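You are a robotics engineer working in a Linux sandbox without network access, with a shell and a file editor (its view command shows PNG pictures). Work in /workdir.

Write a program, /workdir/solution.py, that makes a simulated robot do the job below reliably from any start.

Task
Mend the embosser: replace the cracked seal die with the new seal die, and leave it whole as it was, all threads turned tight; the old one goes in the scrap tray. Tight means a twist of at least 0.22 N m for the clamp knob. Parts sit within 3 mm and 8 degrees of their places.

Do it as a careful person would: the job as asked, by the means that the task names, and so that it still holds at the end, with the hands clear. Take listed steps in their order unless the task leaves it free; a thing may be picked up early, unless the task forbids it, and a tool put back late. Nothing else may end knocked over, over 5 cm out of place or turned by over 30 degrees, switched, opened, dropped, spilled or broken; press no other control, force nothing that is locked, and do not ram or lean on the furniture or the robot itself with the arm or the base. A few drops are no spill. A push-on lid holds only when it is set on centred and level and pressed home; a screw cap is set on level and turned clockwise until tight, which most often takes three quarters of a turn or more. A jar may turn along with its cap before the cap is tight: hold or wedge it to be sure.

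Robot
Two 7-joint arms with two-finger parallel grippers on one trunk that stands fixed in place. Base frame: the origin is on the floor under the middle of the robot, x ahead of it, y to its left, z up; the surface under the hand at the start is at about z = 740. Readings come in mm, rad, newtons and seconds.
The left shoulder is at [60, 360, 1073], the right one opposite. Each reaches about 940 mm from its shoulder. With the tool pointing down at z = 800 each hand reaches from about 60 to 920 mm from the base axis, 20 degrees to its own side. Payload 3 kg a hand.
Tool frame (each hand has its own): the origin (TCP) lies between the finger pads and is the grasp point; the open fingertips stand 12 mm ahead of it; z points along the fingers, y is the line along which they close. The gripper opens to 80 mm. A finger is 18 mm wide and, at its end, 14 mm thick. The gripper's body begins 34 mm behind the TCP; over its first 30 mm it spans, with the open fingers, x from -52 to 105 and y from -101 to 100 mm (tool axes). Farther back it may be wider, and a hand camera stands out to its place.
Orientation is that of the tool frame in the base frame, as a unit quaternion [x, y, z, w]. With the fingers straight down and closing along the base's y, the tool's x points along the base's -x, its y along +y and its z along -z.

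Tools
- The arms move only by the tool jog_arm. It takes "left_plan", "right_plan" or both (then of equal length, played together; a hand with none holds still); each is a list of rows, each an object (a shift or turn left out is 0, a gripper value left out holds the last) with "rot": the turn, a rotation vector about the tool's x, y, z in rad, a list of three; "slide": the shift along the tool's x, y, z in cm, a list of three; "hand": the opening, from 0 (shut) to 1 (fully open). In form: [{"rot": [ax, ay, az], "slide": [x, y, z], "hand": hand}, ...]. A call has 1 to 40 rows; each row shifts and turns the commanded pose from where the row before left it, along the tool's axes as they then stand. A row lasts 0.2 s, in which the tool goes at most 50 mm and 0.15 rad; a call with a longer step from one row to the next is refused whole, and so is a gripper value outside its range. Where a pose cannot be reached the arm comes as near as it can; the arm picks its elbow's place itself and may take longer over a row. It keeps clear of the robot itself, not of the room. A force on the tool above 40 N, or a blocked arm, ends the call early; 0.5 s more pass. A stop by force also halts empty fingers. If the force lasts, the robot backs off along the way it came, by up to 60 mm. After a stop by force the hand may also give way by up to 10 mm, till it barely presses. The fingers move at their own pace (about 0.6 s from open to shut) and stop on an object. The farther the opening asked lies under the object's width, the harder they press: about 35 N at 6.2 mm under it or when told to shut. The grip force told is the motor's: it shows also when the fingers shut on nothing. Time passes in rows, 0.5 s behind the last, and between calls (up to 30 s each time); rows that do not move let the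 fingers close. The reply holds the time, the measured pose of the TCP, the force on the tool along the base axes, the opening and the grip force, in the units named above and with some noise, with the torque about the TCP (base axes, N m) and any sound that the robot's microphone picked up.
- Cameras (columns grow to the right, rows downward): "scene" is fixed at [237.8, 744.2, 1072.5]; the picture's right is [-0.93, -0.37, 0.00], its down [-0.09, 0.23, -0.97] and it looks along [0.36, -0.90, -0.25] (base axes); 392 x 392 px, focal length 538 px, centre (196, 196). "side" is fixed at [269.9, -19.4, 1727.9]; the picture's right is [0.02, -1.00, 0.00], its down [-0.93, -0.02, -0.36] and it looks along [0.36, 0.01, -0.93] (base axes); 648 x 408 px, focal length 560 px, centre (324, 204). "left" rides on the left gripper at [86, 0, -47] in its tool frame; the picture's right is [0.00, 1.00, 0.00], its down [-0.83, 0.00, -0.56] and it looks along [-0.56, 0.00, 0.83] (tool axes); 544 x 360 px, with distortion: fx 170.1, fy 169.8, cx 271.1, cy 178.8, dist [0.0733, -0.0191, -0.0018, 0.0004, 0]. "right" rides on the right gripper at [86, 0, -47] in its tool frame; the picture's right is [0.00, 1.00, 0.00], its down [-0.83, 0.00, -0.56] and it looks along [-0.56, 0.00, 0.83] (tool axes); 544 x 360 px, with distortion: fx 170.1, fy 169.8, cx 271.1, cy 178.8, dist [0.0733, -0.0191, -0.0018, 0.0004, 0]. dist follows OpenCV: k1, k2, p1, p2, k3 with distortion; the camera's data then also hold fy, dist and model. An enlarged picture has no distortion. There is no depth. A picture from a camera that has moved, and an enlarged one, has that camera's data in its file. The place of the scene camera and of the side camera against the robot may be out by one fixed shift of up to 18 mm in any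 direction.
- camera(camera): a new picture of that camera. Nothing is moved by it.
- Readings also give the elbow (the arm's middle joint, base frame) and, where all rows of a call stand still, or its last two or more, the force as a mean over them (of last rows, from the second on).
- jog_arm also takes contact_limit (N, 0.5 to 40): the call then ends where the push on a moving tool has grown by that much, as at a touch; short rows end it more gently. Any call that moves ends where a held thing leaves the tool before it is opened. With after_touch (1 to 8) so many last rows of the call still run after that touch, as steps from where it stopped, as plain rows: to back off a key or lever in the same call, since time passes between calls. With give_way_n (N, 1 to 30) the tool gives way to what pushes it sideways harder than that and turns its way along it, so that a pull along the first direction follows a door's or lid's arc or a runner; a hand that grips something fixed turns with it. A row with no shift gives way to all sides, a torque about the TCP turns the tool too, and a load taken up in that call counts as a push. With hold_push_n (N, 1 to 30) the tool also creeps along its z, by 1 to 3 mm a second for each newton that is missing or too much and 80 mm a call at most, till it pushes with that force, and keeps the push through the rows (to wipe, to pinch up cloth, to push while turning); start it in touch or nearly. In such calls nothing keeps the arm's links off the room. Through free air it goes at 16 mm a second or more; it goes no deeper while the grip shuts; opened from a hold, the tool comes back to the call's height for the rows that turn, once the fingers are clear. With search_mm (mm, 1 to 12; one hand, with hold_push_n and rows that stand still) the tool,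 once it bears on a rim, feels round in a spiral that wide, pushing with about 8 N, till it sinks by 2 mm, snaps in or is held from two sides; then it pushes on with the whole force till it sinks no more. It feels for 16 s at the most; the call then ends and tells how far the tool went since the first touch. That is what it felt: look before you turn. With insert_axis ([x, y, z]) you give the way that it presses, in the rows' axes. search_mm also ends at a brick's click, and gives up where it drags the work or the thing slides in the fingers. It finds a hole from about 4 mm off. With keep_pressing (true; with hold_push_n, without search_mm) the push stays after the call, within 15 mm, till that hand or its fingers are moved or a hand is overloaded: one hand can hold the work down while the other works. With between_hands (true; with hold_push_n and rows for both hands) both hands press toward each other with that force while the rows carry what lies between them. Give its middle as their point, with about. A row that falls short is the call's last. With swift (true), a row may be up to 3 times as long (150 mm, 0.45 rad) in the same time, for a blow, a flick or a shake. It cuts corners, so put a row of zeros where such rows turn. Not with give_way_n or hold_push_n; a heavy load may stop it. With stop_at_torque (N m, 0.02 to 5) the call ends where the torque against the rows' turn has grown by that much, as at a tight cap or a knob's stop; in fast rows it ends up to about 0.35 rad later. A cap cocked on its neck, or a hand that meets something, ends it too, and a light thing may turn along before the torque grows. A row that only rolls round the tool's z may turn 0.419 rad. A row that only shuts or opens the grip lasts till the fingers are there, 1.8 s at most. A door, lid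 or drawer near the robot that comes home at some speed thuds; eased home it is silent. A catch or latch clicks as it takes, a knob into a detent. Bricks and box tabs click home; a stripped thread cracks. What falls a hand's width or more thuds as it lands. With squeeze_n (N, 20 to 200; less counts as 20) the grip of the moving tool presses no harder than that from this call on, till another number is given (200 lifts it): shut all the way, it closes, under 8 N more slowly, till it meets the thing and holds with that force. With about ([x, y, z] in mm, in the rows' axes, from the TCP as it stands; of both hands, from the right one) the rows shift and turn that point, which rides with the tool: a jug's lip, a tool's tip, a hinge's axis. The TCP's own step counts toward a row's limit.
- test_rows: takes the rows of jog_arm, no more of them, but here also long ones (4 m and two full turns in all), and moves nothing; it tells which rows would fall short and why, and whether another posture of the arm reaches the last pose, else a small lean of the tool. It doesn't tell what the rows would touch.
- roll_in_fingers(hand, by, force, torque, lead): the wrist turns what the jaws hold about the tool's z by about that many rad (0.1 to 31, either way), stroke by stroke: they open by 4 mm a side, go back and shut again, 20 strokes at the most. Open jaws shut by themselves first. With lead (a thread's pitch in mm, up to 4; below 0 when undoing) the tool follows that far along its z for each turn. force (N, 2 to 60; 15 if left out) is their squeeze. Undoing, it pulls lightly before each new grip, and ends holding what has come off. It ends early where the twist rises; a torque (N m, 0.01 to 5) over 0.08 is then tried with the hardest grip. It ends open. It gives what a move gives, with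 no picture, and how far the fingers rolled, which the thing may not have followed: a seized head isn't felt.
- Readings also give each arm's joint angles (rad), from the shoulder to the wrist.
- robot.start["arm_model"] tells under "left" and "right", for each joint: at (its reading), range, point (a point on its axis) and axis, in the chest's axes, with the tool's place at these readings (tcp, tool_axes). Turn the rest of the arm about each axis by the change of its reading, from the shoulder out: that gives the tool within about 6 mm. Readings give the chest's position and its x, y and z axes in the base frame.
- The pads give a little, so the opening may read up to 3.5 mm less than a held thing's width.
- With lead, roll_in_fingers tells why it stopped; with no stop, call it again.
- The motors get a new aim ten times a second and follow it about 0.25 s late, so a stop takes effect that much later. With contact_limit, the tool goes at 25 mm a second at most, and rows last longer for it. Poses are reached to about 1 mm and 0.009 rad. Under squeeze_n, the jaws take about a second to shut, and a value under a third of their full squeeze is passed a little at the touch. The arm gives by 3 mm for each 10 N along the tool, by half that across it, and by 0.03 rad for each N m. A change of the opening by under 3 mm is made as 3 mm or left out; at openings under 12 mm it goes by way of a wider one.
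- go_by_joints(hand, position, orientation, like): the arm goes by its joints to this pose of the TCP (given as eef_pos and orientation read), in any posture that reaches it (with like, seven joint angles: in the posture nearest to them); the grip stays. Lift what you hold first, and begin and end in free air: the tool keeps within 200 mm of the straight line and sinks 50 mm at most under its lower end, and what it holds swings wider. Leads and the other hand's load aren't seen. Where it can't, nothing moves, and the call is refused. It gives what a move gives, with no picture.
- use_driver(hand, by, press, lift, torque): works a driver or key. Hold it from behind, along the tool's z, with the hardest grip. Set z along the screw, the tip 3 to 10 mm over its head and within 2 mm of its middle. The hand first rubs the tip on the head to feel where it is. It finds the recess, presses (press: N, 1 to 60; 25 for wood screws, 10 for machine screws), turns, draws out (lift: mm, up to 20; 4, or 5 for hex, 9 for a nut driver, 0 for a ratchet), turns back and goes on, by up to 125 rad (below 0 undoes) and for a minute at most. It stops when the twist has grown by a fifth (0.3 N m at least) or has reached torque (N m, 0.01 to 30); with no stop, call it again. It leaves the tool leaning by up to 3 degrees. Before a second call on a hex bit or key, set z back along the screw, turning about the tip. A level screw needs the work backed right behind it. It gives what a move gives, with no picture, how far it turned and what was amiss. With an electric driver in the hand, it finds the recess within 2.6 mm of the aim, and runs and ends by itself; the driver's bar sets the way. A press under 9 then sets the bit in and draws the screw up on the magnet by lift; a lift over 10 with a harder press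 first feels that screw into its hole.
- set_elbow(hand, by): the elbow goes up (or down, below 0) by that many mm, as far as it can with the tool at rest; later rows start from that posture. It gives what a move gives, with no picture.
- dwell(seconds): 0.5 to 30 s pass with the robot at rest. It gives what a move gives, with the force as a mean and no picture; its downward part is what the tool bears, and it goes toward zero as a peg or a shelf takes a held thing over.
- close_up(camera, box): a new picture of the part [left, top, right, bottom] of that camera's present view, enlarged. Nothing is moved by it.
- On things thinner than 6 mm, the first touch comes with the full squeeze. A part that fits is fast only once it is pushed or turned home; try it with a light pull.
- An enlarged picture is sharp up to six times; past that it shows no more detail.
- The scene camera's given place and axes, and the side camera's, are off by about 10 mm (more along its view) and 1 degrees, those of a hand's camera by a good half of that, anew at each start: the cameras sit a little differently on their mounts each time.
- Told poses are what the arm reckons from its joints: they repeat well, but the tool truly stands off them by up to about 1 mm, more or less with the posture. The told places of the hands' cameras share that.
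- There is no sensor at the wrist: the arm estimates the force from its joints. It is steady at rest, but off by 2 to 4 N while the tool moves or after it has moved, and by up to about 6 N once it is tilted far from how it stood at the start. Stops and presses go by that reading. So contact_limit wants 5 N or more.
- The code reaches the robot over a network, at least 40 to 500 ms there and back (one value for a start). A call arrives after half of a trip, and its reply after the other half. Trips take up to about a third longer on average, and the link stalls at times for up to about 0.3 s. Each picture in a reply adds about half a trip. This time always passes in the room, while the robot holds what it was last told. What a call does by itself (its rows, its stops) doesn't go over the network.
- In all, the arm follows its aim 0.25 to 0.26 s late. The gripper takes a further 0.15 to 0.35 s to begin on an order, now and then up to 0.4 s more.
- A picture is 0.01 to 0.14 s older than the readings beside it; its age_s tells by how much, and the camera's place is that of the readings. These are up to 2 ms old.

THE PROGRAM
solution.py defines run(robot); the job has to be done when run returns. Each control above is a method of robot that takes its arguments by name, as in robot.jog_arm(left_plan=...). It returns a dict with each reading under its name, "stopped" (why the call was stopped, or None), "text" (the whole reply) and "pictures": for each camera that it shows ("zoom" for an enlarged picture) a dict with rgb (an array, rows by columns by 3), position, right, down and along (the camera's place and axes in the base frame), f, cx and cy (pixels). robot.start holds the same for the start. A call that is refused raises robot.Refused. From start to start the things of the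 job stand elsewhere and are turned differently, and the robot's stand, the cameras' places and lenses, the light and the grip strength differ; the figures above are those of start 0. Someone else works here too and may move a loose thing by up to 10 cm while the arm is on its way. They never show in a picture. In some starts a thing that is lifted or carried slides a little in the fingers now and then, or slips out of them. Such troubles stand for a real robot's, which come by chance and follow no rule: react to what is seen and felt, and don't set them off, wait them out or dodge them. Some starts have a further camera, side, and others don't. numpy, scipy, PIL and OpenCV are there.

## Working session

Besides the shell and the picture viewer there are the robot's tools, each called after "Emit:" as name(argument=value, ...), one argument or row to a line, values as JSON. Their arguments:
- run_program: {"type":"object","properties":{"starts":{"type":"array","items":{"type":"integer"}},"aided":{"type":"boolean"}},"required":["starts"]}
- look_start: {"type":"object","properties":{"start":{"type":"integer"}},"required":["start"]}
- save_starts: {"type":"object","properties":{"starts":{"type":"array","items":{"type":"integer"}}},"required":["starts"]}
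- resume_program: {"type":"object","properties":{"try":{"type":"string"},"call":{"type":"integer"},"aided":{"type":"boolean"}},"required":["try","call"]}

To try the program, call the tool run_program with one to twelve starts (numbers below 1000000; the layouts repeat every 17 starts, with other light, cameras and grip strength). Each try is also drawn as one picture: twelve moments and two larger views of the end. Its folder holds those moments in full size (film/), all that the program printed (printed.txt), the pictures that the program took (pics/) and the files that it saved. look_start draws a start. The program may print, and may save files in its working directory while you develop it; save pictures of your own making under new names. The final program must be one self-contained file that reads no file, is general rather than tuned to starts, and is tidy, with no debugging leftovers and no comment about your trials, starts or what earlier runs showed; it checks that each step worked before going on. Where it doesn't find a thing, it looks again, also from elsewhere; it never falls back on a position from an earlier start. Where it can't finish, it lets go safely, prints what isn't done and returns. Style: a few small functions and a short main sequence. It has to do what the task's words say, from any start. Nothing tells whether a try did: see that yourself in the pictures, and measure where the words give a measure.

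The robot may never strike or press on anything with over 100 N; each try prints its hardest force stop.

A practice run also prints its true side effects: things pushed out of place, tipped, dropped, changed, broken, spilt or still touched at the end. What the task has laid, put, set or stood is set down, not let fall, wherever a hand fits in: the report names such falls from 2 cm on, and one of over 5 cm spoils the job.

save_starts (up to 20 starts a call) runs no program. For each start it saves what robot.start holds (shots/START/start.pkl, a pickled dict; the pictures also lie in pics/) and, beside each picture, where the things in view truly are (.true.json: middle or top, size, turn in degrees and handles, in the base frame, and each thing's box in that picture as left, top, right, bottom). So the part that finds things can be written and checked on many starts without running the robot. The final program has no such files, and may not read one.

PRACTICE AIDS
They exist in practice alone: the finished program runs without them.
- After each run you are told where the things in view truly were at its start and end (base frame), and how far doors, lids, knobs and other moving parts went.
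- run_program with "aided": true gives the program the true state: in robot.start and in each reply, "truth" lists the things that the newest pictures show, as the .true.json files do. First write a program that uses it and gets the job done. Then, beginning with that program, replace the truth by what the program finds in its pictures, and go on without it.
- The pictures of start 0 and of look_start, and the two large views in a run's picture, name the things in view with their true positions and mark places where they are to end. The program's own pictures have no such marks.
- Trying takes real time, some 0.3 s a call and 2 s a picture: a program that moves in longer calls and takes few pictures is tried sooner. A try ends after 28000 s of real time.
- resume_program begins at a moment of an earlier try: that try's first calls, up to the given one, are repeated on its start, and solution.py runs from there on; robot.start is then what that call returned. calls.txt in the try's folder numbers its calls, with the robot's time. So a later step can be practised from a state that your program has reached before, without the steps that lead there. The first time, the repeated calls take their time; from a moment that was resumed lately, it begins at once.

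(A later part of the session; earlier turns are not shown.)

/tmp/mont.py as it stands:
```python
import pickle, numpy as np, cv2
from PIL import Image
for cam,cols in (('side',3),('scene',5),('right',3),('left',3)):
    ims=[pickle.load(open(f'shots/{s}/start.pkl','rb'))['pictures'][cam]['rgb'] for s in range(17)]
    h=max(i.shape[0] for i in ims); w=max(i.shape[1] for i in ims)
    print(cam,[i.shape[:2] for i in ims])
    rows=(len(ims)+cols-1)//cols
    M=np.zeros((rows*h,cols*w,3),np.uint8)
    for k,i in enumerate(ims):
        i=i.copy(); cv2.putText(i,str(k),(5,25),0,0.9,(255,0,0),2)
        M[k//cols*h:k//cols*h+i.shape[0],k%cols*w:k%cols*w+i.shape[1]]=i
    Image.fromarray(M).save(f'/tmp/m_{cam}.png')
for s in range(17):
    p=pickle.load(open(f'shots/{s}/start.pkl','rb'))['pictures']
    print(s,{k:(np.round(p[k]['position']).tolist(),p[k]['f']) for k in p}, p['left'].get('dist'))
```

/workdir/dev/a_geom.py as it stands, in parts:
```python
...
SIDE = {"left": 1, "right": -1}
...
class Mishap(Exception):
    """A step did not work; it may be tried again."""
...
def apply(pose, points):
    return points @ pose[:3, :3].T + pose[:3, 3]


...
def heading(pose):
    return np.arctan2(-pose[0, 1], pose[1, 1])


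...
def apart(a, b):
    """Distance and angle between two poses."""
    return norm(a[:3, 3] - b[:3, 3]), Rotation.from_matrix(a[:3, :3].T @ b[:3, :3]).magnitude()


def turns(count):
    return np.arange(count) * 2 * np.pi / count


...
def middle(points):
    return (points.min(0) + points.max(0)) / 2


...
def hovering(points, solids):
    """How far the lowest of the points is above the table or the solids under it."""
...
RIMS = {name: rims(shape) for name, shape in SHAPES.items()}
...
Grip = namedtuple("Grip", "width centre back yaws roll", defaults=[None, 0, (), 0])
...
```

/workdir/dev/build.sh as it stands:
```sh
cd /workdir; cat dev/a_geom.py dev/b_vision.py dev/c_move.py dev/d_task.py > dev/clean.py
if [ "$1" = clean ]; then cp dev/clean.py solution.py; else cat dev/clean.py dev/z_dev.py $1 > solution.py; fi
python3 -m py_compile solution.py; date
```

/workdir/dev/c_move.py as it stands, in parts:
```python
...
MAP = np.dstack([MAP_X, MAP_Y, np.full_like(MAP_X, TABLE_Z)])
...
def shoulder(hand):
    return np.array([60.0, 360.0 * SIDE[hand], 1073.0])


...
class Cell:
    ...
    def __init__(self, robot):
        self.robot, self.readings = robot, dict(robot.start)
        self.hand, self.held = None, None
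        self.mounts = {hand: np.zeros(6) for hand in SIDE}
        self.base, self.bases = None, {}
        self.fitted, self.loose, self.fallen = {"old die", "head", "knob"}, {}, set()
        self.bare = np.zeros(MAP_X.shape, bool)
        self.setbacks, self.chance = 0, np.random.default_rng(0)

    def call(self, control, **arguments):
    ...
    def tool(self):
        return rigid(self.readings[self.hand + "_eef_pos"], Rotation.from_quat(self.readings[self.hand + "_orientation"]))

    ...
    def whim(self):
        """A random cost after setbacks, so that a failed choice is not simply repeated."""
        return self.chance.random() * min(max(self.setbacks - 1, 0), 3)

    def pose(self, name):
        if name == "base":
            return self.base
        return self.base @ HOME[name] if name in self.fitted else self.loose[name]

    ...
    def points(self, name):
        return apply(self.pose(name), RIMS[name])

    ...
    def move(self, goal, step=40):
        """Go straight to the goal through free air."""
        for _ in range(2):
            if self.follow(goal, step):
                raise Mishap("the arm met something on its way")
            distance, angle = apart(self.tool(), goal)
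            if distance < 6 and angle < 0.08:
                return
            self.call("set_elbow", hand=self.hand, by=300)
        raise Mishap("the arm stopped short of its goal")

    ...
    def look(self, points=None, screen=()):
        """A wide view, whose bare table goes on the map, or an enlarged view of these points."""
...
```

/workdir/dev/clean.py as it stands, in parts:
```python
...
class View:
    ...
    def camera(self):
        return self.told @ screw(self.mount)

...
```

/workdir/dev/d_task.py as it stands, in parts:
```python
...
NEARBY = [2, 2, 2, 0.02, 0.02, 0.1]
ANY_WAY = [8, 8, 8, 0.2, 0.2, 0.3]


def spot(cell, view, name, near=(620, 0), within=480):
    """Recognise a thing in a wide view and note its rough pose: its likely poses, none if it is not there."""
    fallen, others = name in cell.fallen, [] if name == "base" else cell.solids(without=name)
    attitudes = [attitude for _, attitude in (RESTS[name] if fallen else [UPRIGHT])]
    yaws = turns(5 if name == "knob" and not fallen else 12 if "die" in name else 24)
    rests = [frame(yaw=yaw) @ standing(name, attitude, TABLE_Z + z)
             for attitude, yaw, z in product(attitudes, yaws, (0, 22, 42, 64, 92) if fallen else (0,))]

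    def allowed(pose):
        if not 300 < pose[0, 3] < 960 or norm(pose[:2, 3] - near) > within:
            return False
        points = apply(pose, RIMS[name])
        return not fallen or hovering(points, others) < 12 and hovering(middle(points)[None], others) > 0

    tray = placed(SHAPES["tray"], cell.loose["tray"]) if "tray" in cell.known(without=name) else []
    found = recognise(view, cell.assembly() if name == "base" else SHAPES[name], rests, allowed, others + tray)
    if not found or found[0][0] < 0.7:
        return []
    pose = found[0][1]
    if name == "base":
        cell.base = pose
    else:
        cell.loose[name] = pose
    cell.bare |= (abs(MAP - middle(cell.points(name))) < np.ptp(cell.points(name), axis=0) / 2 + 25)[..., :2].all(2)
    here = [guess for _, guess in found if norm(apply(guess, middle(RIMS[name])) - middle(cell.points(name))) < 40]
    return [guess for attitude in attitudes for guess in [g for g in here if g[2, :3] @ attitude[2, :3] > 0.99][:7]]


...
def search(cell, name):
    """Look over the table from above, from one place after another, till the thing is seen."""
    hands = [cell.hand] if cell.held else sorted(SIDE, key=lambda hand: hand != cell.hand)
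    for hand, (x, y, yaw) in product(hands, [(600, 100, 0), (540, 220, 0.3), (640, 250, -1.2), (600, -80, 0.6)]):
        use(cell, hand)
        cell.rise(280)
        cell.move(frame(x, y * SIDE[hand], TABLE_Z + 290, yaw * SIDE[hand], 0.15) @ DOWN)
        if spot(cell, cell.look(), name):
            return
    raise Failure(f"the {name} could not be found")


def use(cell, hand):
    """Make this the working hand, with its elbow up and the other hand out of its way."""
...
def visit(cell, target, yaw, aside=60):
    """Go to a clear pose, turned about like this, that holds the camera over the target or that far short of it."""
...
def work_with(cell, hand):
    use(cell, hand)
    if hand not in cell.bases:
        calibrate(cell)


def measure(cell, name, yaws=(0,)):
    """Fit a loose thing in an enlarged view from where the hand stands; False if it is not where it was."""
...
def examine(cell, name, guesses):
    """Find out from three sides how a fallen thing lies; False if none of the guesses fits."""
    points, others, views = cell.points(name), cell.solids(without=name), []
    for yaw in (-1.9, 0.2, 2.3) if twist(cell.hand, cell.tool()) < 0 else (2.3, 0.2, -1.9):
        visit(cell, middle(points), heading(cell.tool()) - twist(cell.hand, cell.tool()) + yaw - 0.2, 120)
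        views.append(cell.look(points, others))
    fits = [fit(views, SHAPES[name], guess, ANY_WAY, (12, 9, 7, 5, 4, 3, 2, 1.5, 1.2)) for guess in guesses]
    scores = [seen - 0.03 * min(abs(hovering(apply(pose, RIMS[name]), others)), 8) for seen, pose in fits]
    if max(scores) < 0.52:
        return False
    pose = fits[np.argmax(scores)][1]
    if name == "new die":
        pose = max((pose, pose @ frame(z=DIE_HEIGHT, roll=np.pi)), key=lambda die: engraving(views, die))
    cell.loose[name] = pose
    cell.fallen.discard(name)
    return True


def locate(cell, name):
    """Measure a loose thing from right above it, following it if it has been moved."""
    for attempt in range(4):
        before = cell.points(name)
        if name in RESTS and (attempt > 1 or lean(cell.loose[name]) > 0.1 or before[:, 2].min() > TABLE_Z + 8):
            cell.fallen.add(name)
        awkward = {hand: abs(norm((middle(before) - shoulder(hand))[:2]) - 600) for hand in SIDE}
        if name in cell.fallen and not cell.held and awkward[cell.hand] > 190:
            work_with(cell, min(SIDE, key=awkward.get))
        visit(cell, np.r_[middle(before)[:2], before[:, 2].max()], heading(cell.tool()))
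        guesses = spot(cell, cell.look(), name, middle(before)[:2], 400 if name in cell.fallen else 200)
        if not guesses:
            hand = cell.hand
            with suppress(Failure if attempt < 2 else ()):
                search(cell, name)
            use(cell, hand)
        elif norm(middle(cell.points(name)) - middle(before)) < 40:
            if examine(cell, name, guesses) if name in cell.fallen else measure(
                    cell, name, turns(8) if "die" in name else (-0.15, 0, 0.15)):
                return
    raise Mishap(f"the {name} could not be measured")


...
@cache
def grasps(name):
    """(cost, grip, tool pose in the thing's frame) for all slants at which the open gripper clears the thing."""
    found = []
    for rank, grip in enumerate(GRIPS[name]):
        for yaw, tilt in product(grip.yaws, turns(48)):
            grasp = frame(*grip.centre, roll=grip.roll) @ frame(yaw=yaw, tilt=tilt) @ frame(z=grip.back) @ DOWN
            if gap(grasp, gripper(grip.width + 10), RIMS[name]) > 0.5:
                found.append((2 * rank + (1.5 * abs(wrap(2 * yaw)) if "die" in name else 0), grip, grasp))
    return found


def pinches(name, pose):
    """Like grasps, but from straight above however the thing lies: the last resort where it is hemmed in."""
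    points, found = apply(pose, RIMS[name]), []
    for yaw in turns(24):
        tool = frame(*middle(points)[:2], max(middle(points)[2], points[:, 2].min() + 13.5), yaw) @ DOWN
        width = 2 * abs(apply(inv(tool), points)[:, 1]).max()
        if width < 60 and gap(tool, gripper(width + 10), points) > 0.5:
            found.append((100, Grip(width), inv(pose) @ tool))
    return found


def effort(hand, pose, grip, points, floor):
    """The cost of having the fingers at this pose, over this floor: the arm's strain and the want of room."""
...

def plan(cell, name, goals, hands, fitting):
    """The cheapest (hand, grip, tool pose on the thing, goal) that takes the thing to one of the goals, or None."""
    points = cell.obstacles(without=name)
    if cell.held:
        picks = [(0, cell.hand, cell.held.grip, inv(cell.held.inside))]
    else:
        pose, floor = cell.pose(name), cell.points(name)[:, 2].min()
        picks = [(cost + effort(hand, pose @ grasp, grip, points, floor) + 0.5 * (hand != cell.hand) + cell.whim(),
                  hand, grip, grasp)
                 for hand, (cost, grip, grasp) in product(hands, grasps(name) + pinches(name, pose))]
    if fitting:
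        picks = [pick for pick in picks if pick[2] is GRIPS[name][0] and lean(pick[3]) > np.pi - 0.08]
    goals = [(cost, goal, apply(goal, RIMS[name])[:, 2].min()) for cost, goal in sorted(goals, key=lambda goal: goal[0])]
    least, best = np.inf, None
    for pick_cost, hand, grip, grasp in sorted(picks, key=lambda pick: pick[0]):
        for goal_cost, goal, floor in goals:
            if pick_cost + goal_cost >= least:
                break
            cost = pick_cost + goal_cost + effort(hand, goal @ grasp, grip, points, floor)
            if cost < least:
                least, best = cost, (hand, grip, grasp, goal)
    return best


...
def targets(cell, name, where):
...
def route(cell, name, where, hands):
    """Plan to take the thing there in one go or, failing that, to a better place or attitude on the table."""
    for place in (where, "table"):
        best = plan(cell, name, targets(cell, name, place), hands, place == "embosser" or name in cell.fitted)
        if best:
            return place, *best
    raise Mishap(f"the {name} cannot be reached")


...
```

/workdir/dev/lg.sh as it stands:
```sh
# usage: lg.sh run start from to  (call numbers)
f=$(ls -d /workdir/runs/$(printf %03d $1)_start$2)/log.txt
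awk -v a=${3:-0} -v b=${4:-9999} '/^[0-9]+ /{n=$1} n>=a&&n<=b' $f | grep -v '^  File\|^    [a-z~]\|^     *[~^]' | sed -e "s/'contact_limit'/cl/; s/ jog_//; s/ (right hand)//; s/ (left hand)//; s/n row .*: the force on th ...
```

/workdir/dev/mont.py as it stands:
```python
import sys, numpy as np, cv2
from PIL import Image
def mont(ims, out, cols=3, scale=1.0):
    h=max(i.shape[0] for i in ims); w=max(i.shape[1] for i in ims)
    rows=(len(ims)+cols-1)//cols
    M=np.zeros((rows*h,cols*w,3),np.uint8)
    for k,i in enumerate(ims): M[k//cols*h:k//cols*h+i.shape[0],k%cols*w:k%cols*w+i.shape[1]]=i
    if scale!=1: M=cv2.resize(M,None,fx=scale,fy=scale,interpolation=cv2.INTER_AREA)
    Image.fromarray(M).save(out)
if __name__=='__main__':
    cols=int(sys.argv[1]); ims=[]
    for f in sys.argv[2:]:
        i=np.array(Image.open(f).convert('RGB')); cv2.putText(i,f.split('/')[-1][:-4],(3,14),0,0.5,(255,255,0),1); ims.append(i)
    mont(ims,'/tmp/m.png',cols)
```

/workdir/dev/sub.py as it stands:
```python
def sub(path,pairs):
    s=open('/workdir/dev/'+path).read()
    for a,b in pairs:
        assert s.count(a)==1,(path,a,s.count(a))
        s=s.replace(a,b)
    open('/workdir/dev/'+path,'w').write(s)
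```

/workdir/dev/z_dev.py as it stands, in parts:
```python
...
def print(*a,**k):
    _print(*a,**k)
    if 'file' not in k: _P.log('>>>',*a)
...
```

View /tmp/m.png

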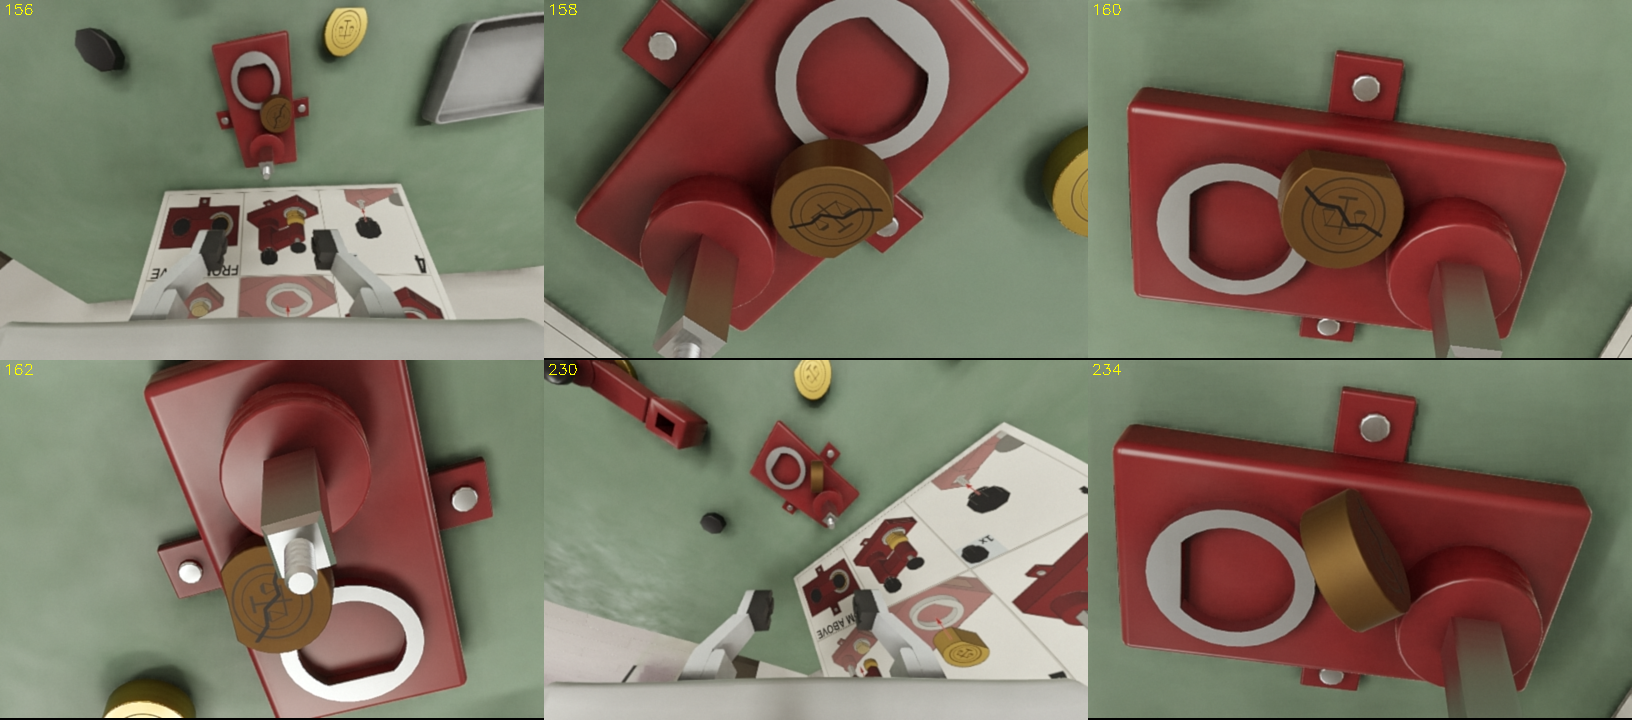

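```bash
cd /workdir && python3 dev/ld.py 27_10 158 161 138 519 523 136
```

```text
(no output)
```

View /tmp/m.png

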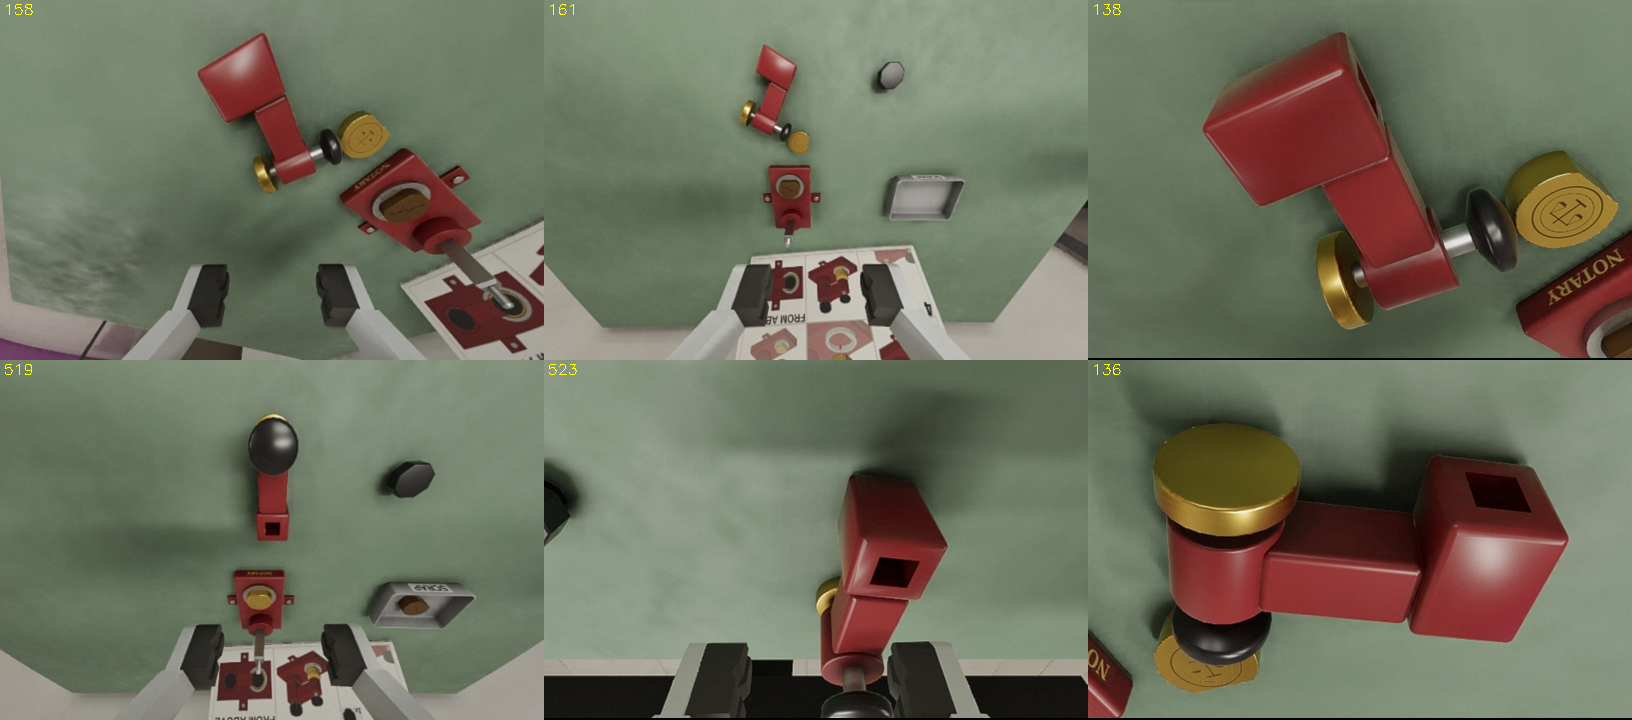

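```bash
cd /workdir && bash dev/lg.sh 27 1 20 62 250 | grep '^[0-9]* ' | grep -v 'close_up\|camera' | sed -n '1,6p;11,30p'; ls runs/027_start1 runs/027_start1/film; sed -n 37,42p runs/027_start1/calls.txt
```

```text
20 t205 r 1 [720.0 -50.1 863.4] yaw -125 F [0.1 -0.1 0.5] Mz 0.02 op 34.6 35.1 q -0.0 0.9 0.7 -3.3 
21 t206 r 4 [719.8 -49.8 883.8] yaw -126 F [0.3 0.9 -0.2] Mz 0.02 op 34.6 34.8 q -0.1 0.9 0.7 -3.3 
 route knob table -> table right grip w35 grasp yaw 0 lean 0 goal [560. 80. 740.] yaw 0 lean 0 0.1s
22 t207 r 1 [719.9 -49.9 899.2] yaw -126 F [0.5 -0.5 -1.3] Mz 0.15 op 34.6 35.0 q -0.1 0.9 0.7 -3.4 
23 t208 r 1 [719.8 -49.7 899.5] yaw -125 F [0.2 -0.4 -0.8] Mz 0.13 op 48.6 0.0 q -0.1 0.9 0.7 -3.4 
24 t209 r 1 [719.6 -50.6 923.8] yaw -126 F [2.1 -1.4 -0.5] Mz 0.09 op 48.6 0.1 q -0.1 0.9 0.7 -3.4 
30 t221 r 16 [705.8 -85.9 944.6] yaw 74 F [0.4 0.5 0.1] Mz 0.12 op 48.6 0.1 q 0.2 0.6 0.3 -0.8 
32 t225 r 16 [692.4 -27.5 943.8] yaw -47 F [-0.7 0.9 -0.6] Mz 0.1 op 48.6 0.0 q 0.5 0.6 -0.1 1.3 
 examine True [0.88 0.88 0.88 0.88 0.88 0.88 0.88 0.88 'of 35'] knob at [720.1 -50.8 837.1] ypr [143.6 2.4 1. ] ERR [ 0.1 -0.8 0.1] -1.0 2.5s
 route knob table -> table right grip w35 grasp yaw -0 lean 0 goal [560. 80. 740.] yaw 0 lean 0 0.1s
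 route knob table -> table right grip w35 grasp yaw -0 lean 0 goal [560. 80. 740.] yaw 0 lean 0 0.1s
34 t229 r 1 [692.9 -28.1 943.7] yaw -47 F [0.6 0.7 -1.3] Mz 0.12 op 45.6 0.0 q 0.5 0.6 -0.1 1.3 
35 t234 r 25 [718.6 -48.7 891.0] yaw 144 F [0.2 0.7 -0.1] Mz 0.09 op 45.6 0.0 q 0.1 0.8 0.5 -1.8 
 measure True [0.78] knob at [719.8 -50.3 837.1] ypr [144.3 2.4 1. ] ERR [-0.2 -0.3 0.1] -0.3 0.0s
37 t235 r 1 [719.1 -49.1 878.8] yaw 144 F [-0.6 1.4 1.5] Mz 0.08 op 45.6 0.1 q 0.1 0.8 0.5 -1.8 
38 t237 r 8 {cl: 7} [718.8 -49.3 856.3] yaw 144 F [-0.1 0.1 1.1] Mz 0.21 op 45.6 0.0 q 0.1 0.9 0.4 -1.8 
39 roll t266 r {'by': -31 'lead': -1.25 'force': 30} [708.1 -74.8 853.4] yaw -124 F [0.0 -0.7 -0.6] Mz 0.14 op 0.0 25.4 q -0.1 0.9 0.7 -3.3 the grip shut on nothing ['fingers rolled: -1.047' 'strokes: 3']
40 t268 r 1 [708.0 -74.8 853.4] yaw -124 F [0.2 0.0 -0.6] Mz 0.14 op 46.0 0.1 q -0.1 0.9 0.7 -3.3 
41 t269 r 3 [708.0 -75.6 899.8] yaw -124 F [0.7 0.6 -0.5] Mz 0.0 op 46.0 0.1 q -0.1 0.8 0.7 -3.4 
 route knob table -> table right grip w35 grasp yaw 45 lean 0 goal [560. 80. 740.] yaw 45 lean 0 0.1s
42 t270 r 4 [696.4 -60.8 1002.3] yaw -154 F [0.1 -0.4 0.2] Mz 0.06 op 46.0 0.1 q -0.1 0.7 0.7 -2.9 
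 spot knob 35 [0.89] knob at [717.1 -53.2 855.8] ypr [180. 0. 180.] MID [717.1 -53.2 843.9] lean 180 TRUE [720.0 -50.0 849.0] yaw -66.0 tilt 0 (n43) 4.0s
44 t276 r 3 [750.2 -44.1 942.6] yaw -165 F [-0.1 1.5 -0.8] Mz 0.14 op 46.0 0.0 q 0.1 0.9 0.6 -2.8 
46 t280 r 16 [708.4 -86.4 945.2] yaw 74 F [1.1 0.7 -0.3] Mz 0.08 op 46.0 0.1 q 0.2 0.6 0.3 -0.8 
48 t284 r 16 [693.6 -28.3 943.0] yaw -48 F [0.1 -0.6 -0.4] Mz 0.09 op 46.0 0.1 q 0.5 0.6 -0.0 1.3 
 examine True [0.89 0.89 0.89 0.89 0.89 0.89 0.89 0.72 'of 35'] knob at [719.9 -50.6 837.3] ypr [-88.3 -0.8 -0.6] ERR [-0.1 -0.6 0.3] 0.2 2.7s
runs/027_start1:
calls.txt
film
film.png
log.txt
pics
printed.txt
shots.pkl
solution.py

runs/027_start1/film:
00_0s.png
01_16s.png
02_93s.png
03_217s.png
04_284s.png
05_351s.png
06_391s.png
07_460s.png
08_546s.png
09_639s.png
10_776s.png
11_894s.png
37 235.2 s jog_arm
38 237.4 s jog_arm
39 266.3 s roll_in_fingers
40 267.5 s jog_arm
41 268.7 s jog_arm
42 270.2 s jog_arm
```

```bash
cd /workdir && cat > solution.py <<'E'
def show(t,r):
    print(t,r['right_eef_pos'],r['right_contact_force'],r['right_opening'],r['stopped'],[(x['centre'],x.get('tilt')) for x in r.get('truth',[]) if x['name']=='clamp knob'])
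def run(robot):
    show('grip',robot.jog_arm(right_plan=[{'hand':0}]))
    show('lift',robot.jog_arm(right_plan=[{'slide':[0,0,-0.3]}]*5,contact_limit=8))
    show('cam',robot.camera(camera='right'))
E
```

```text
(no output)
```

Emit:
resume_program(
  try="runs/027_start1",
  call=38,
  aided=true,
)

```text
start 1: the program crashed; ended at 240 s after 3 calls; force stops 0; side effects: em knob is still touched; picture: runs/028_start1/film.png
truly, at the start (base frame, mm): seal die middle [793.0, -17.0, 748.0], turned 139.0 degrees; embosser head middle [680.0, -50.0, 806.0], turned -90.0 degrees; clamp knob middle [720.0, -50.0, 842.0], turned -90.0 degrees; cracked seal die middle [642.0, -50.0, 768.0], turned -90.0 degrees; scrap tray top [675.0, 230.0, 744.0], turned -90.0 degrees; embosser plunger middle [640.0, -50.0, 815.0], slid to -0.0 (shut 0.0, open 4.0); scrap tray middle [675.0, 230.0, 754.0], turned -90.0 degrees
truly, at the end (base frame, mm): seal die middle [793.0, -17.0, 748.0], turned 139.0 degrees; embosser head middle [680.0, -50.0, 806.0], turned -90.0 degrees; clamp knob middle [720.0, -50.0, 850.0], turned -58.0 degrees; cracked seal die middle [642.0, -50.0, 768.0], turned -90.0 degrees; scrap tray top [675.0, 230.0, 744.0], turned -90.0 degrees; embosser plunger middle [640.0, -50.0, 814.0], slid to -0.0 (shut 0.0, open 4.0); leaflet middle [978.0, -30.0, 873.0], turned -80.0 degrees; scrap tray middle [675.0, 230.0, 754.0], turned -90.0 degrees
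truly, parts that move: embosser plunger slides from 0 (shut) to 4 (open) mm: -0 at the start, -0 to -0 on the way, -0 at the end
grip [719.1, -49.2, 855.9] [-0.6, 1.1, -1.2] 35.0 None [([720.0, -50.0, 849.0], 0)]
lift [719.2, -49.2, 855.9] [0.0, 1.0, -0.5] 35.0 stopped in row 3 (right hand): the force on the tool changed by as much as was asked; the commanded pose now lies on the row's line, as far along as the tool got [([720.0, -50.0, 849.0], 0)]
Traceback (most recent call last):
  File "solution.py", line 6, in run
    show('cam',robot.camera(camera='right'))
    ~~~~^^^^^^^^^^^^^^^^^^^^^^^^^^^^^^^^^^^^
  File "solution.py", line 2, in show
    print(t,r['right_eef_pos'],r['right_contact_force'],r['right_opening'],r['stopped'],[(x['centre'],x.get('tilt')) for x in r.get('truth',[]) if x['name']=='clamp knob'])
            ~^^^^^^^^^^^^^^^^^
KeyError: 'right_eef_pos'
```

```bash
cd /workdir && cat > solution.py <<'E'
def show(t,r):
    print(t,r['time_s'],r['right_eef_pos'],r['right_opening'],r['stopped'],[l for l in r['text'].split('\n') if not l.startswith(('left_','right_','chest','time'))],[(x['centre'],x.get('tilt'),x.get('yaw')) for x in r.get('truth',[]) if x['name']=='clamp knob'])
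def run(robot):
    for k in range(3):
        r=robot.roll_in_fingers(hand='right',by=-2.5,lead=-1.25,force=30); show('roll',r)
        if 'come off' in (r['stopped'] or ''): break
E
```

```text
(no output)
```

Emit:
resume_program(
  try="runs/027_start1",
  call=38,
  aided=true,
)

```text
start 1: the program ran to its end; ended at 270 s after 3 calls; force stops 0; side effects: em knob is still touched; picture: runs/029_start1/film.png
truly, at the start (base frame, mm): seal die middle [793.0, -17.0, 748.0], turned 139.0 degrees; embosser head middle [680.0, -50.0, 806.0], turned -90.0 degrees; clamp knob middle [720.0, -50.0, 842.0], turned -90.0 degrees; cracked seal die middle [642.0, -50.0, 768.0], turned -90.0 degrees; scrap tray top [675.0, 230.0, 744.0], turned -90.0 degrees; embosser plunger middle [640.0, -50.0, 815.0], slid to -0.0 (shut 0.0, open 4.0); scrap tray middle [675.0, 230.0, 754.0], turned -90.0 degrees
truly, at the end (base frame, mm): seal die middle [793.0, -17.0, 748.0], turned 139.0 degrees; embosser head middle [680.0, -50.0, 806.0], turned -90.0 degrees; clamp knob middle [720.0, -50.0, 849.0], turned -66.0 degrees; cracked seal die middle [642.0, -50.0, 768.0], turned -90.0 degrees; scrap tray top [675.0, 230.0, 744.0], turned -90.0 degrees; embosser plunger middle [640.0, -50.0, 814.0], slid to -0.0 (shut 0.0, open 4.0); leaflet middle [978.0, -30.0, 873.0], turned -80.0 degrees; scrap tray middle [675.0, 230.0, 754.0], turned -90.0 degrees
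truly, parts that move: embosser plunger slides from 0 (shut) to 4 (open) mm: -0 at the start, -0 to -0 on the way, -0 at the end
roll 266.3 [708.2, -74.8, 853.6] 0.0 the grip shut on nothing ['fingers rolled: -1.047', 'strokes: 3', 'stopped: the grip shut on nothing'] [([720.0, -50.0, 849.0], 0, -66.0)]
roll 268.4 [708.2, -74.8, 853.6] 0.0 the jaws are shut, and hold nothing ['fingers rolled: 0.0', 'strokes: 0', 'stopped: the jaws are shut, and hold nothing'] [([720.0, -50.0, 849.0], 0, -66.0)]
roll 270.4 [708.2, -74.8, 853.6] 0.0 the jaws are shut, and hold nothing ['fingers rolled: 0.0', 'strokes: 0', 'stopped: the jaws are shut, and hold nothing'] [([720.0, -50.0, 849.0], 0, -66.0)]
```

```bash
cd /workdir && cat > solution.py <<'E'
def show(t,r):
    print(t,r['time_s'],r['right_eef_pos'],r['right_contact_force'],r['right_moment'],r['right_opening'],(r['stopped'] or '')[:70],[(x['centre'],x.get('tilt'),x.get('yaw')) for x in r.get('truth',[]) if x['name']=='clamp knob'])
def run(robot):
    show('grip',robot.jog_arm(right_plan=[{'hand':0}]))
    for k in range(5):
        show('turn',robot.jog_arm(right_plan=[{'rot':[0,0,-0.14],'slide':[0,0,-0.02]}]*2))
    show('lift',robot.jog_arm(right_plan=[{'slide':[0,0,-0.3]}]*5,contact_limit=8))
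E
```

```text
(no output)
```

Emit:
resume_program(
  try="runs/027_start1",
  call=38,
  aided=true,
)

```text
start 1: the program ran to its end; ended at 245 s after 7 calls; force stops 1, the hardest at 40 N; side effects: em knob is still touched; picture: runs/030_start1/film.png
truly, at the start (base frame, mm): seal die middle [793.0, -17.0, 748.0], turned 139.0 degrees; embosser head middle [680.0, -50.0, 806.0], turned -90.0 degrees; clamp knob middle [720.0, -50.0, 842.0], turned -90.0 degrees; cracked seal die middle [642.0, -50.0, 768.0], turned -90.0 degrees; scrap tray top [675.0, 230.0, 744.0], turned -90.0 degrees; embosser plunger middle [640.0, -50.0, 815.0], slid to -0.0 (shut 0.0, open 4.0); scrap tray middle [675.0, 230.0, 754.0], turned -90.0 degrees
truly, at the end (base frame, mm): seal die middle [793.0, -17.0, 748.0], turned 139.0 degrees; embosser head middle [680.0, -50.0, 806.0], turned -90.0 degrees; clamp knob middle [720.0, -49.0, 855.0], turned -37.0 degrees; cracked seal die middle [642.0, -50.0, 768.0], turned -90.0 degrees; scrap tray top [675.0, 230.0, 744.0], turned -90.0 degrees; embosser plunger middle [640.0, -50.0, 814.0], slid to -0.0 (shut 0.0, open 4.0); leaflet middle [978.0, -30.0, 873.0], turned -80.0 degrees; scrap tray middle [675.0, 230.0, 754.0], turned -90.0 degrees
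truly, parts that move: embosser plunger slides from 0 (shut) to 4 (open) mm: -0 at the start, -0 to -0 on the way, -0 at the end
grip 239.1 [719.1, -49.2, 855.9] [-0.6, 1.1, -1.2] [-0.03, -0.17, 0.22] 35.0  [([720.0, -50.0, 849.0], 0, -58.0)]
turn 239.9 [718.6, -48.8, 858.0] [-2.0, 1.6, 3.4] [-0.03, 0.09, 0.08] 34.6 stopped in row 2 (right hand): the force on the tool passed its limit  [([720.0, -50.0, 849.0], 0, -57.0)]
turn 241.0 [714.4, -47.8, 857.8] [-16.9, 0.9, 5.2] [-0.1, -0.13, -0.76] 36.9  [([720.0, -50.0, 849.0], 0, -57.0)]
turn 242.0 [714.3, -49.5, 857.1] [-17.6, -4.8, 4.9] [0.24, -0.01, 0.12] 35.0  [([720.0, -50.0, 849.0], 0, -69.0)]
turn 242.9 [715.3, -50.8, 857.6] [-14.9, -6.8, 3.9] [0.07, 0.0, 0.05] 34.6  [([721.0, -50.0, 850.0], 1, -53.0)]
turn 243.9 [716.0, -52.3, 857.9] [-12.4, -5.5, 4.2] [-0.23, 0.1, 0.0] 34.6  [([721.0, -50.0, 850.0], 2, -37.0)]
lift 245.4 [715.7, -51.3, 862.8] [1.7, 1.4, -0.8] [-0.15, 0.14, 0.03] 34.6 stopped in row 5 (right hand): the force on the tool changed by as muc [([720.0, -49.0, 855.0], 2, -37.0)]
```

```bash
cd /workdir && python3 - <<'E'
import sys; sys.path.insert(0,'dev')
from sub import sub
sub('c_move.py',[
('''        self.setbacks, self.chance = 0, np.random.default_rng(0)
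''','''        self.setbacks, self.chance, self.beyond = 0, np.random.default_rng(0), []
'''),
('''    def pose(self, name):
''','''    def balked(self, hand, pose):
        """Whether this arm has fallen short of a pose like this one."""
        return any(arm == hand and np.less(apart(goal, pose), (150, 0.3)).all() for arm, goal in self.beyond)

    def pose(self, name):
'''),
('''        raise Mishap("the arm stopped short''','''        self.beyond.append((self.hand, goal))
        raise Mishap("the arm stopped short''')])
sub('d_task.py',[
('near=(620, 0), within=480):','near=(620, 0), within=480, least=0.7):'),
('''        points = apply(pose, RIMS[name])
        return not fallen or hovering(points, others) < 12 and hovering(middle(points)[None], others) > 0
''','''        return not fallen or could_lie(cell, apply(pose, RIMS[name]), others)
'''),
('found[0][0] < 0.7:','found[0][0] < least:'),
('''def spot(cell''','''def could_lie(cell, points, others):
    """Whether a thing with these points would be amid bare table, and neither in the air nor inside another."""
    row, column = np.maximum((middle(points) - MAP[0, 0])[:2] // 10 - 5, 0).astype(int)
    return (cell.bare[row:row + 11, column:column + 11].sum() > 45
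            and hovering(points, others) < 12 and hovering(middle(points)[None], others) > 0)


def spot(cell'''),
('''    """Look over the table from above, from one place after another, till the thing is seen."""
''','''    """Look over the table from one place after another till the thing is seen clearly, or else at all."""
'''),
('''    for hand, (x, y, yaw) in product(hands, [(600, 100, 0), (540, 220, 0.3), (640, 250, -1.2), (600, -80, 0.6)]):
''','''    for least, hand, (x, y, yaw) in product((0.8, 0.7), hands, LOOKOUTS):
'''),
('''        if spot(cell, cell.look(), name):
''','''        if spot(cell, cell.look(), name, least=least):
'''),
('''ANY_WAY = [8, 8, 8, 0.2, 0.2, 0.3]
''','''ANY_WAY = [8, 8, 8, 0.2, 0.2, 0.3]
LOOKOUTS = [(600, 100, 0), (540, 220, 0.3), (640, 250, -1.2), (600, -80, 0.6)]
'''),
('others)), 8) for seen','others)), 5) for seen'),
('''        awkward = {hand: abs(norm((middle(before) - shoulder(hand))[:2]) - 600) for hand in SIDE}
        if name in cell.fallen and not cell.held and awkward[cell.hand] > 190:
            work_with(cell, min(SIDE, key=awkward.get))
        visit(cell, np.r_[middle(before)[:2], before[:, 2].max()], heading(cell.tool()))
        guesses = spot(cell, cell.look(), name, middle(before)[:2], 400 if name in cell.fallen else 200)
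        if not guesses:
            hand = cell.hand
            with suppress(Failure if attempt < 2 else ()):
                search(cell, name)
            use(cell, hand)
        elif norm(middle(cell.points(name)) - middle(before)) < 40:
            if examine(cell, name, guesses) if name in cell.fallen else measure(
                    cell, name, turns(8) if "die" in name else (-0.15, 0, 0.15)):
                return
''','''        fallen = name in cell.fallen
        awkward = {hand: abs(norm((middle(before) - shoulder(hand))[:2]) - 600) for hand in SIDE}
        if fallen and not cell.held and awkward[cell.hand] > 190:
            work_with(cell, min(SIDE, key=awkward.get))
        visit(cell, np.r_[middle(before)[:2], before[:, 2].max() + 50 * fallen], heading(cell.tool()))
        guesses = spot(cell, cell.look(), name, middle(before)[:2], 400 if fallen else 200)
        if guesses and norm(middle(cell.points(name)) - middle(before)) > 40:
            continue
        yaws = turns(8) if "die" in name else (-0.15, 0, 0.15)
        if guesses and (examine(cell, name, guesses) if fallen else measure(cell, name, yaws)):
            return
        if fallen or not guesses:
            hand = cell.hand
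            with suppress(Failure if attempt < 2 else ()):
                search(cell, name)
            use(cell, hand)
'''),
('''def plan(cell, name, goals, hands, fitting):
    """The cheapest (hand, grip, tool pose on the thing, goal) that takes the thing to one of the goals, or None."""
''','''def plan(cell, name, where, hands, least):
    """The cheapest (hand, grip, tool pose on the thing, goal) that takes the thing there for less than least."""
'''),
('''        picks = [(cost + effort(hand, pose @ grasp, grip, points, floor) + 0.5 * (hand != cell.hand) + cell.whim(),
                  hand, grip, grasp)
''','''        picks = [(cost + effort(hand, pose @ grasp, grip, points, floor) + 0.5 * (hand != cell.hand) + cell.whim()
                  + LAST_RESORT * cell.balked(hand, pose @ grasp), hand, grip, grasp)
'''),
('''    if fitting:
''','''    if where == "embosser" or name in cell.fitted:
'''),
('''    goals = [(cost, goal, apply(goal, RIMS[name])[:, 2].min()) for cost, goal in sorted(goals, key=lambda goal: goal[0])]
    least, best = np.inf, None
''','''    goals = [(cost, goal, apply(goal, RIMS[name])[:, 2].min())
             for cost, goal in sorted(targets(cell, name, where), key=lambda goal: goal[0])]
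    best = None
'''),
('''    for place in (where, "table"):
        best = plan(cell, name, targets(cell, name, place), hands, place == "embosser" or name in cell.fitted)
''','''    for place, limit in ((where, LAST_RESORT), ("table", np.inf)):
        best = plan(cell, name, place, hands, limit)
'''),
('found.append((100, Grip(width)','found.append((LAST_RESORT, Grip(width)'),
('''@cache
def grasps''','''LAST_RESORT = 100


@cache
def grasps'''),
])
E
bash dev/build.sh dev/y_drop.py; timeout 550 python3 dev/t_plan.py 0 1 10 2>&1 | cut -c1-200
```

```text
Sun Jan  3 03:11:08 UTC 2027
0 [630. -50.] k>ta R(500,80)[2/0] h>ta R(591,-340)[2/0] o>tr L(625,230)[2/2] n>em L(590,-50)[0/2] h>em R(630,-50)[0/2] k>em R(670,-50)[0/0] 1s
1 [680. -50.] k>ta R(560,80)[2/0] h>ta R(561,-220)[2/0] o>tr L(675,230)[2/2] n>ta R(467,-10)[8/1] slant 8/8 g0 lean 0 n>em R(640,-50)[1/1] h>em R(680,-50)[0/2] k>em R(720,-50)[0/0] 1s
10 [ 730. -150.] k>ta R(620,-10)[2/0] h>ta R(471,-40)[2/0] o>ta R(557,110)[2/0] o>tr L(725,130)[0/2] n>em R(690,-150)[3/1] h>em R(730,-150)[0/2] k>em R(770,-150)[0/0] 1s
```

Emit:
run_program(
  starts=[7,11,13,14,15,16],
  aided=true,
)

```text
start 7: the program ran to its end; ended at 1033 s after 385 calls; force stops 0; side effects: none; picture: runs/031_start7/film.png
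truly, at the start (base frame, mm): seal die middle [766.0, -252.0, 748.0], turned 53.0 degrees; embosser head middle [730.0, -50.0, 806.0], turned -90.0 degrees; clamp knob middle [770.0, -50.0, 842.0], turned -90.0 degrees; cracked seal die middle [692.0, -50.0, 768.0], turned -90.0 degrees; scrap tray top [725.0, 230.0, 744.0], turned -90.0 degrees; embosser plunger middle [690.0, -50.0, 815.0], slid to -0.0 (shut 0.0, open 4.0); scrap tray middle [725.0, 230.0, 754.0], turned -90.0 degrees
truly, at the end (base frame, mm): seal die middle [692.0, -51.0, 768.0], turned -89.0 degrees; embosser head middle [730.0, -50.0, 806.0], turned -90.0 degrees; clamp knob middle [770.0, -50.0, 842.0], turned 59.0 degrees; cracked seal die middle [728.0, 229.0, 752.0], turned -120.0 degrees; scrap tray top [725.0, 230.0, 744.0], turned -90.0 degrees; scrap tray middle [725.0, 230.0, 754.0], turned -90.0 degrees
truly, parts that move: embosser plunger slides from 0 (shut) to 4 (open) mm: -0 at the start, -0 to -0 on the way, -0 at the end
Trying again: test drop of the head on the way to the table
Trying again: test drop of the new die on the way to the embosser
Trying again: the new die cannot be reached
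Trying again: test drop of the knob on the way to the embosser
The embosser is mended.

start 11: the program ran to its end; ended at 864 s after 313 calls; force stops 0; side effects: none; picture: runs/031_start11/film.png
truly, at the start (base frame, mm): seal die middle [751.0, 44.0, 748.0], turned -135.0 degrees; embosser head middle [730.0, -100.0, 806.0], turned -90.0 degrees; clamp knob middle [770.0, -100.0, 842.0], turned -90.0 degrees; cracked seal die middle [692.0, -100.0, 768.0], turned -90.0 degrees; scrap tray top [725.0, 180.0, 744.0], turned -90.0 degrees; embosser plunger middle [690.0, -100.0, 815.0], slid to -0.0 (shut 0.0, open 4.0); scrap tray middle [725.0, 180.0, 754.0], turned -90.0 degrees
truly, at the end (base frame, mm): seal die middle [692.0, -100.0, 768.0], turned -91.0 degrees; embosser head middle [730.0, -100.0, 806.0], turned -90.0 degrees; clamp knob middle [770.0, -100.0, 842.0], turned 11.0 degrees; cracked seal die middle [728.0, 183.0, 752.0], turned -60.0 degrees; scrap tray top [725.0, 180.0, 744.0], turned -90.0 degrees; scrap tray middle [725.0, 180.0, 754.0], turned -90.0 degrees
truly, parts that move: embosser plunger slides from 0 (shut) to 4 (open) mm: -0 at the start, -0 to -0 on the way, -0 at the end
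Trying again: the head met something on the way down
Trying again: test drop of the new die on the way to the embosser
Trying again: test drop of the head on the way to the embosser
Trying again: test drop of the knob on the way to the embosser
Trying again: the knob has been moved
The embosser is mended.

start 13: the program ran to its end; ended at 1071 s after 391 calls; force stops 0; side effects: none; picture: runs/031_start13/film.png
truly, at the start (base frame, mm): seal die middle [722.0, -228.0, 748.0], turned 6.0 degrees; embosser head middle [680.0, -50.0, 806.0], turned -90.0 degrees; clamp knob middle [720.0, -50.0, 842.0], turned -90.0 degrees; cracked seal die middle [642.0, -50.0, 768.0], turned -90.0 degrees; scrap tray top [675.0, 230.0, 744.0], turned -90.0 degrees; embosser plunger middle [640.0, -50.0, 815.0], slid to -0.0 (shut 0.0, open 4.0); scrap tray middle [675.0, 230.0, 754.0], turned -90.0 degrees
truly, at the end (base frame, mm): seal die middle [642.0, -51.0, 768.0], turned -92.0 degrees; embosser head middle [680.0, -50.0, 806.0], turned -90.0 degrees; clamp knob middle [720.0, -50.0, 842.0], turned -80.0 degrees; cracked seal die middle [679.0, 241.0, 752.0], turned -121.0 degrees; scrap tray top [677.0, 243.0, 744.0], turned -91.0 degrees; scrap tray middle [677.0, 243.0, 754.0], turned -91.0 degrees
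truly, parts that move: embosser plunger slides from 0 (shut) to 4 (open) mm: -0 at the start, -0 to -0 on the way, -0 at the end
Trying again: test drop of the knob on the way to the table
Trying again: test drop of the head on the way to the table
Trying again: test drop of the new die on the way to the embosser
The embosser is mended.

start 14: the program ran to its end; ended at 820 s after 270 calls; force stops 1, the hardest at 40 N; side effects: none; picture: runs/031_start14/film.png
truly, at the start (base frame, mm): seal die middle [517.0, -133.0, 748.0], turned 104.0 degrees; embosser head middle [630.0, 0.0, 806.0], turned -90.0 degrees; clamp knob middle [670.0, 0.0, 842.0], turned -90.0 degrees; cracked seal die middle [592.0, 0.0, 768.0], turned -90.0 degrees; scrap tray top [625.0, 280.0, 744.0], turned -90.0 degrees; scrap tray middle [625.0, 280.0, 754.0], turned -90.0 degrees; embosser plunger middle [590.0, 0.0, 815.0], slid to -0.0 (shut 0.0, open 4.0); leaflet middle [859.0, 22.0, 873.0], turned -81.0 degrees
truly, at the end (base frame, mm): seal die middle [592.0, 0.0, 768.0], turned -89.0 degrees; embosser head middle [630.0, 0.0, 806.0], turned -90.0 degrees; clamp knob middle [670.0, 0.0, 842.0], turned 101.0 degrees; cracked seal die middle [628.0, 279.0, 752.0], turned -120.0 degrees; scrap tray top [625.0, 280.0, 744.0], turned -90.0 degrees; scrap tray middle [625.0, 280.0, 754.0], turned -90.0 degrees
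truly, parts that move: embosser plunger slides from 0 (shut) to 4 (open) mm: -0 at the start, -0 to -0 on the way, -0 at the end
Trying again: test drop of the head on the way to the table
Trying again: test drop of the new die on the way to the embosser
Trying again: test drop of the knob on the way to the embosser
The embosser is mended.

start 15: the program ran to its end; ended at 5761 s after 1678 calls; force stops 0; side effects: em scrap was pushed out of place; picture: runs/031_start15/film.png
truly, at the start (base frame, mm): seal die middle [729.0, -302.0, 748.0], turned -66.0 degrees; embosser head middle [630.0, -50.0, 806.0], turned -90.0 degrees; clamp knob middle [670.0, -50.0, 842.0], turned -90.0 degrees; cracked seal die middle [592.0, -50.0, 768.0], turned -90.0 degrees; scrap tray top [625.0, 230.0, 744.0], turned -90.0 degrees; scrap tray middle [625.0, 230.0, 754.0], turned -90.0 degrees; embosser plunger middle [590.0, -50.0, 815.0], slid to -0.0 (shut 0.0, open 4.0)
truly, at the end (base frame, mm): seal die middle [729.0, -302.0, 748.0], turned -66.0 degrees; embosser head middle [630.0, -50.0, 806.0], turned -90.0 degrees; clamp knob middle [499.0, 81.0, 758.0], turned -176.0 degrees; cracked seal die middle [592.0, -50.0, 768.0], turned -90.0 degrees; scrap tray top [487.0, 157.0, 744.0], turned -86.0 degrees; scrap tray middle [487.0, 157.0, 754.0], turned -86.0 degrees
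truly, parts that move: embosser plunger slides from 0 (shut) to 4 (open) mm: -0 at the start, -0 to -0 on the way, -0 at the end
Trying again: test drop of the knob on the way to the table
Trying again: the knob slipped out of the fingers
Trying again: the knob could not be measured
Trying again: the knob could not be measured
Trying again: the knob could not be measured
Trying again: the knob could not be measured
Trying again: the knob could not be measured
Trying again: the knob could not be measured
Trying again: the knob could not be measured
Trying again: the knob could not be measured
Trying again: the knob could not be measured
Stopped: the knob could not be brought to the table. Not done: knob to the table, head to the table, old die to the tray, new die to the embosser, head to the embosser, knob to the embosser

start 16: the program ran to its end; ended at 1000 s after 380 calls; force stops 0; side effects: none; picture: runs/031_start16/film.png
truly, at the start (base frame, mm): seal die middle [546.0, -77.0, 748.0], turned 130.0 degrees; embosser head middle [630.0, 50.0, 806.0], turned -90.0 degrees; clamp knob middle [670.0, 50.0, 842.0], turned -90.0 degrees; cracked seal die middle [592.0, 50.0, 768.0], turned -90.0 degrees; scrap tray top [625.0, 330.0, 744.0], turned -90.0 degrees; embosser plunger middle [590.0, 50.0, 815.0], slid to -0.0 (shut 0.0, open 4.0); scrap tray middle [625.0, 330.0, 754.0], turned -90.0 degrees
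truly, at the end (base frame, mm): seal die middle [593.0, 49.0, 768.0], turned -91.0 degrees; embosser head middle [630.0, 50.0, 806.0], turned -90.0 degrees; clamp knob middle [670.0, 50.0, 842.0], turned 100.0 degrees; cracked seal die middle [628.0, 328.0, 752.0], turned -120.0 degrees; scrap tray top [625.0, 330.0, 744.0], turned -90.0 degrees; scrap tray middle [625.0, 330.0, 754.0], turned -90.0 degrees
truly, parts that move: embosser plunger slides from 0 (shut) to 4 (open) mm: -0 at the start, -0 to -0 on the way, -0 at the end
Trying again: the embosser's outline does not fit the pictures
Trying again: the embosser's outline does not fit the pictures
Trying again: the embosser's outline does not fit the pictures
Trying again: the embosser's outline does not fit the pictures
Trying again: the embosser's outline does not fit the pictures
Trying again: test drop of the old die on the way to the tray
Trying again: the old die slipped out of the fingers
Trying again: the old die slipped out of the fingers
Trying again: test drop of the new die on the way to the embosser
Trying again: the new die has been moved
Trying again: test drop of the knob on the way to the embosser
The embosser is mended.
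```

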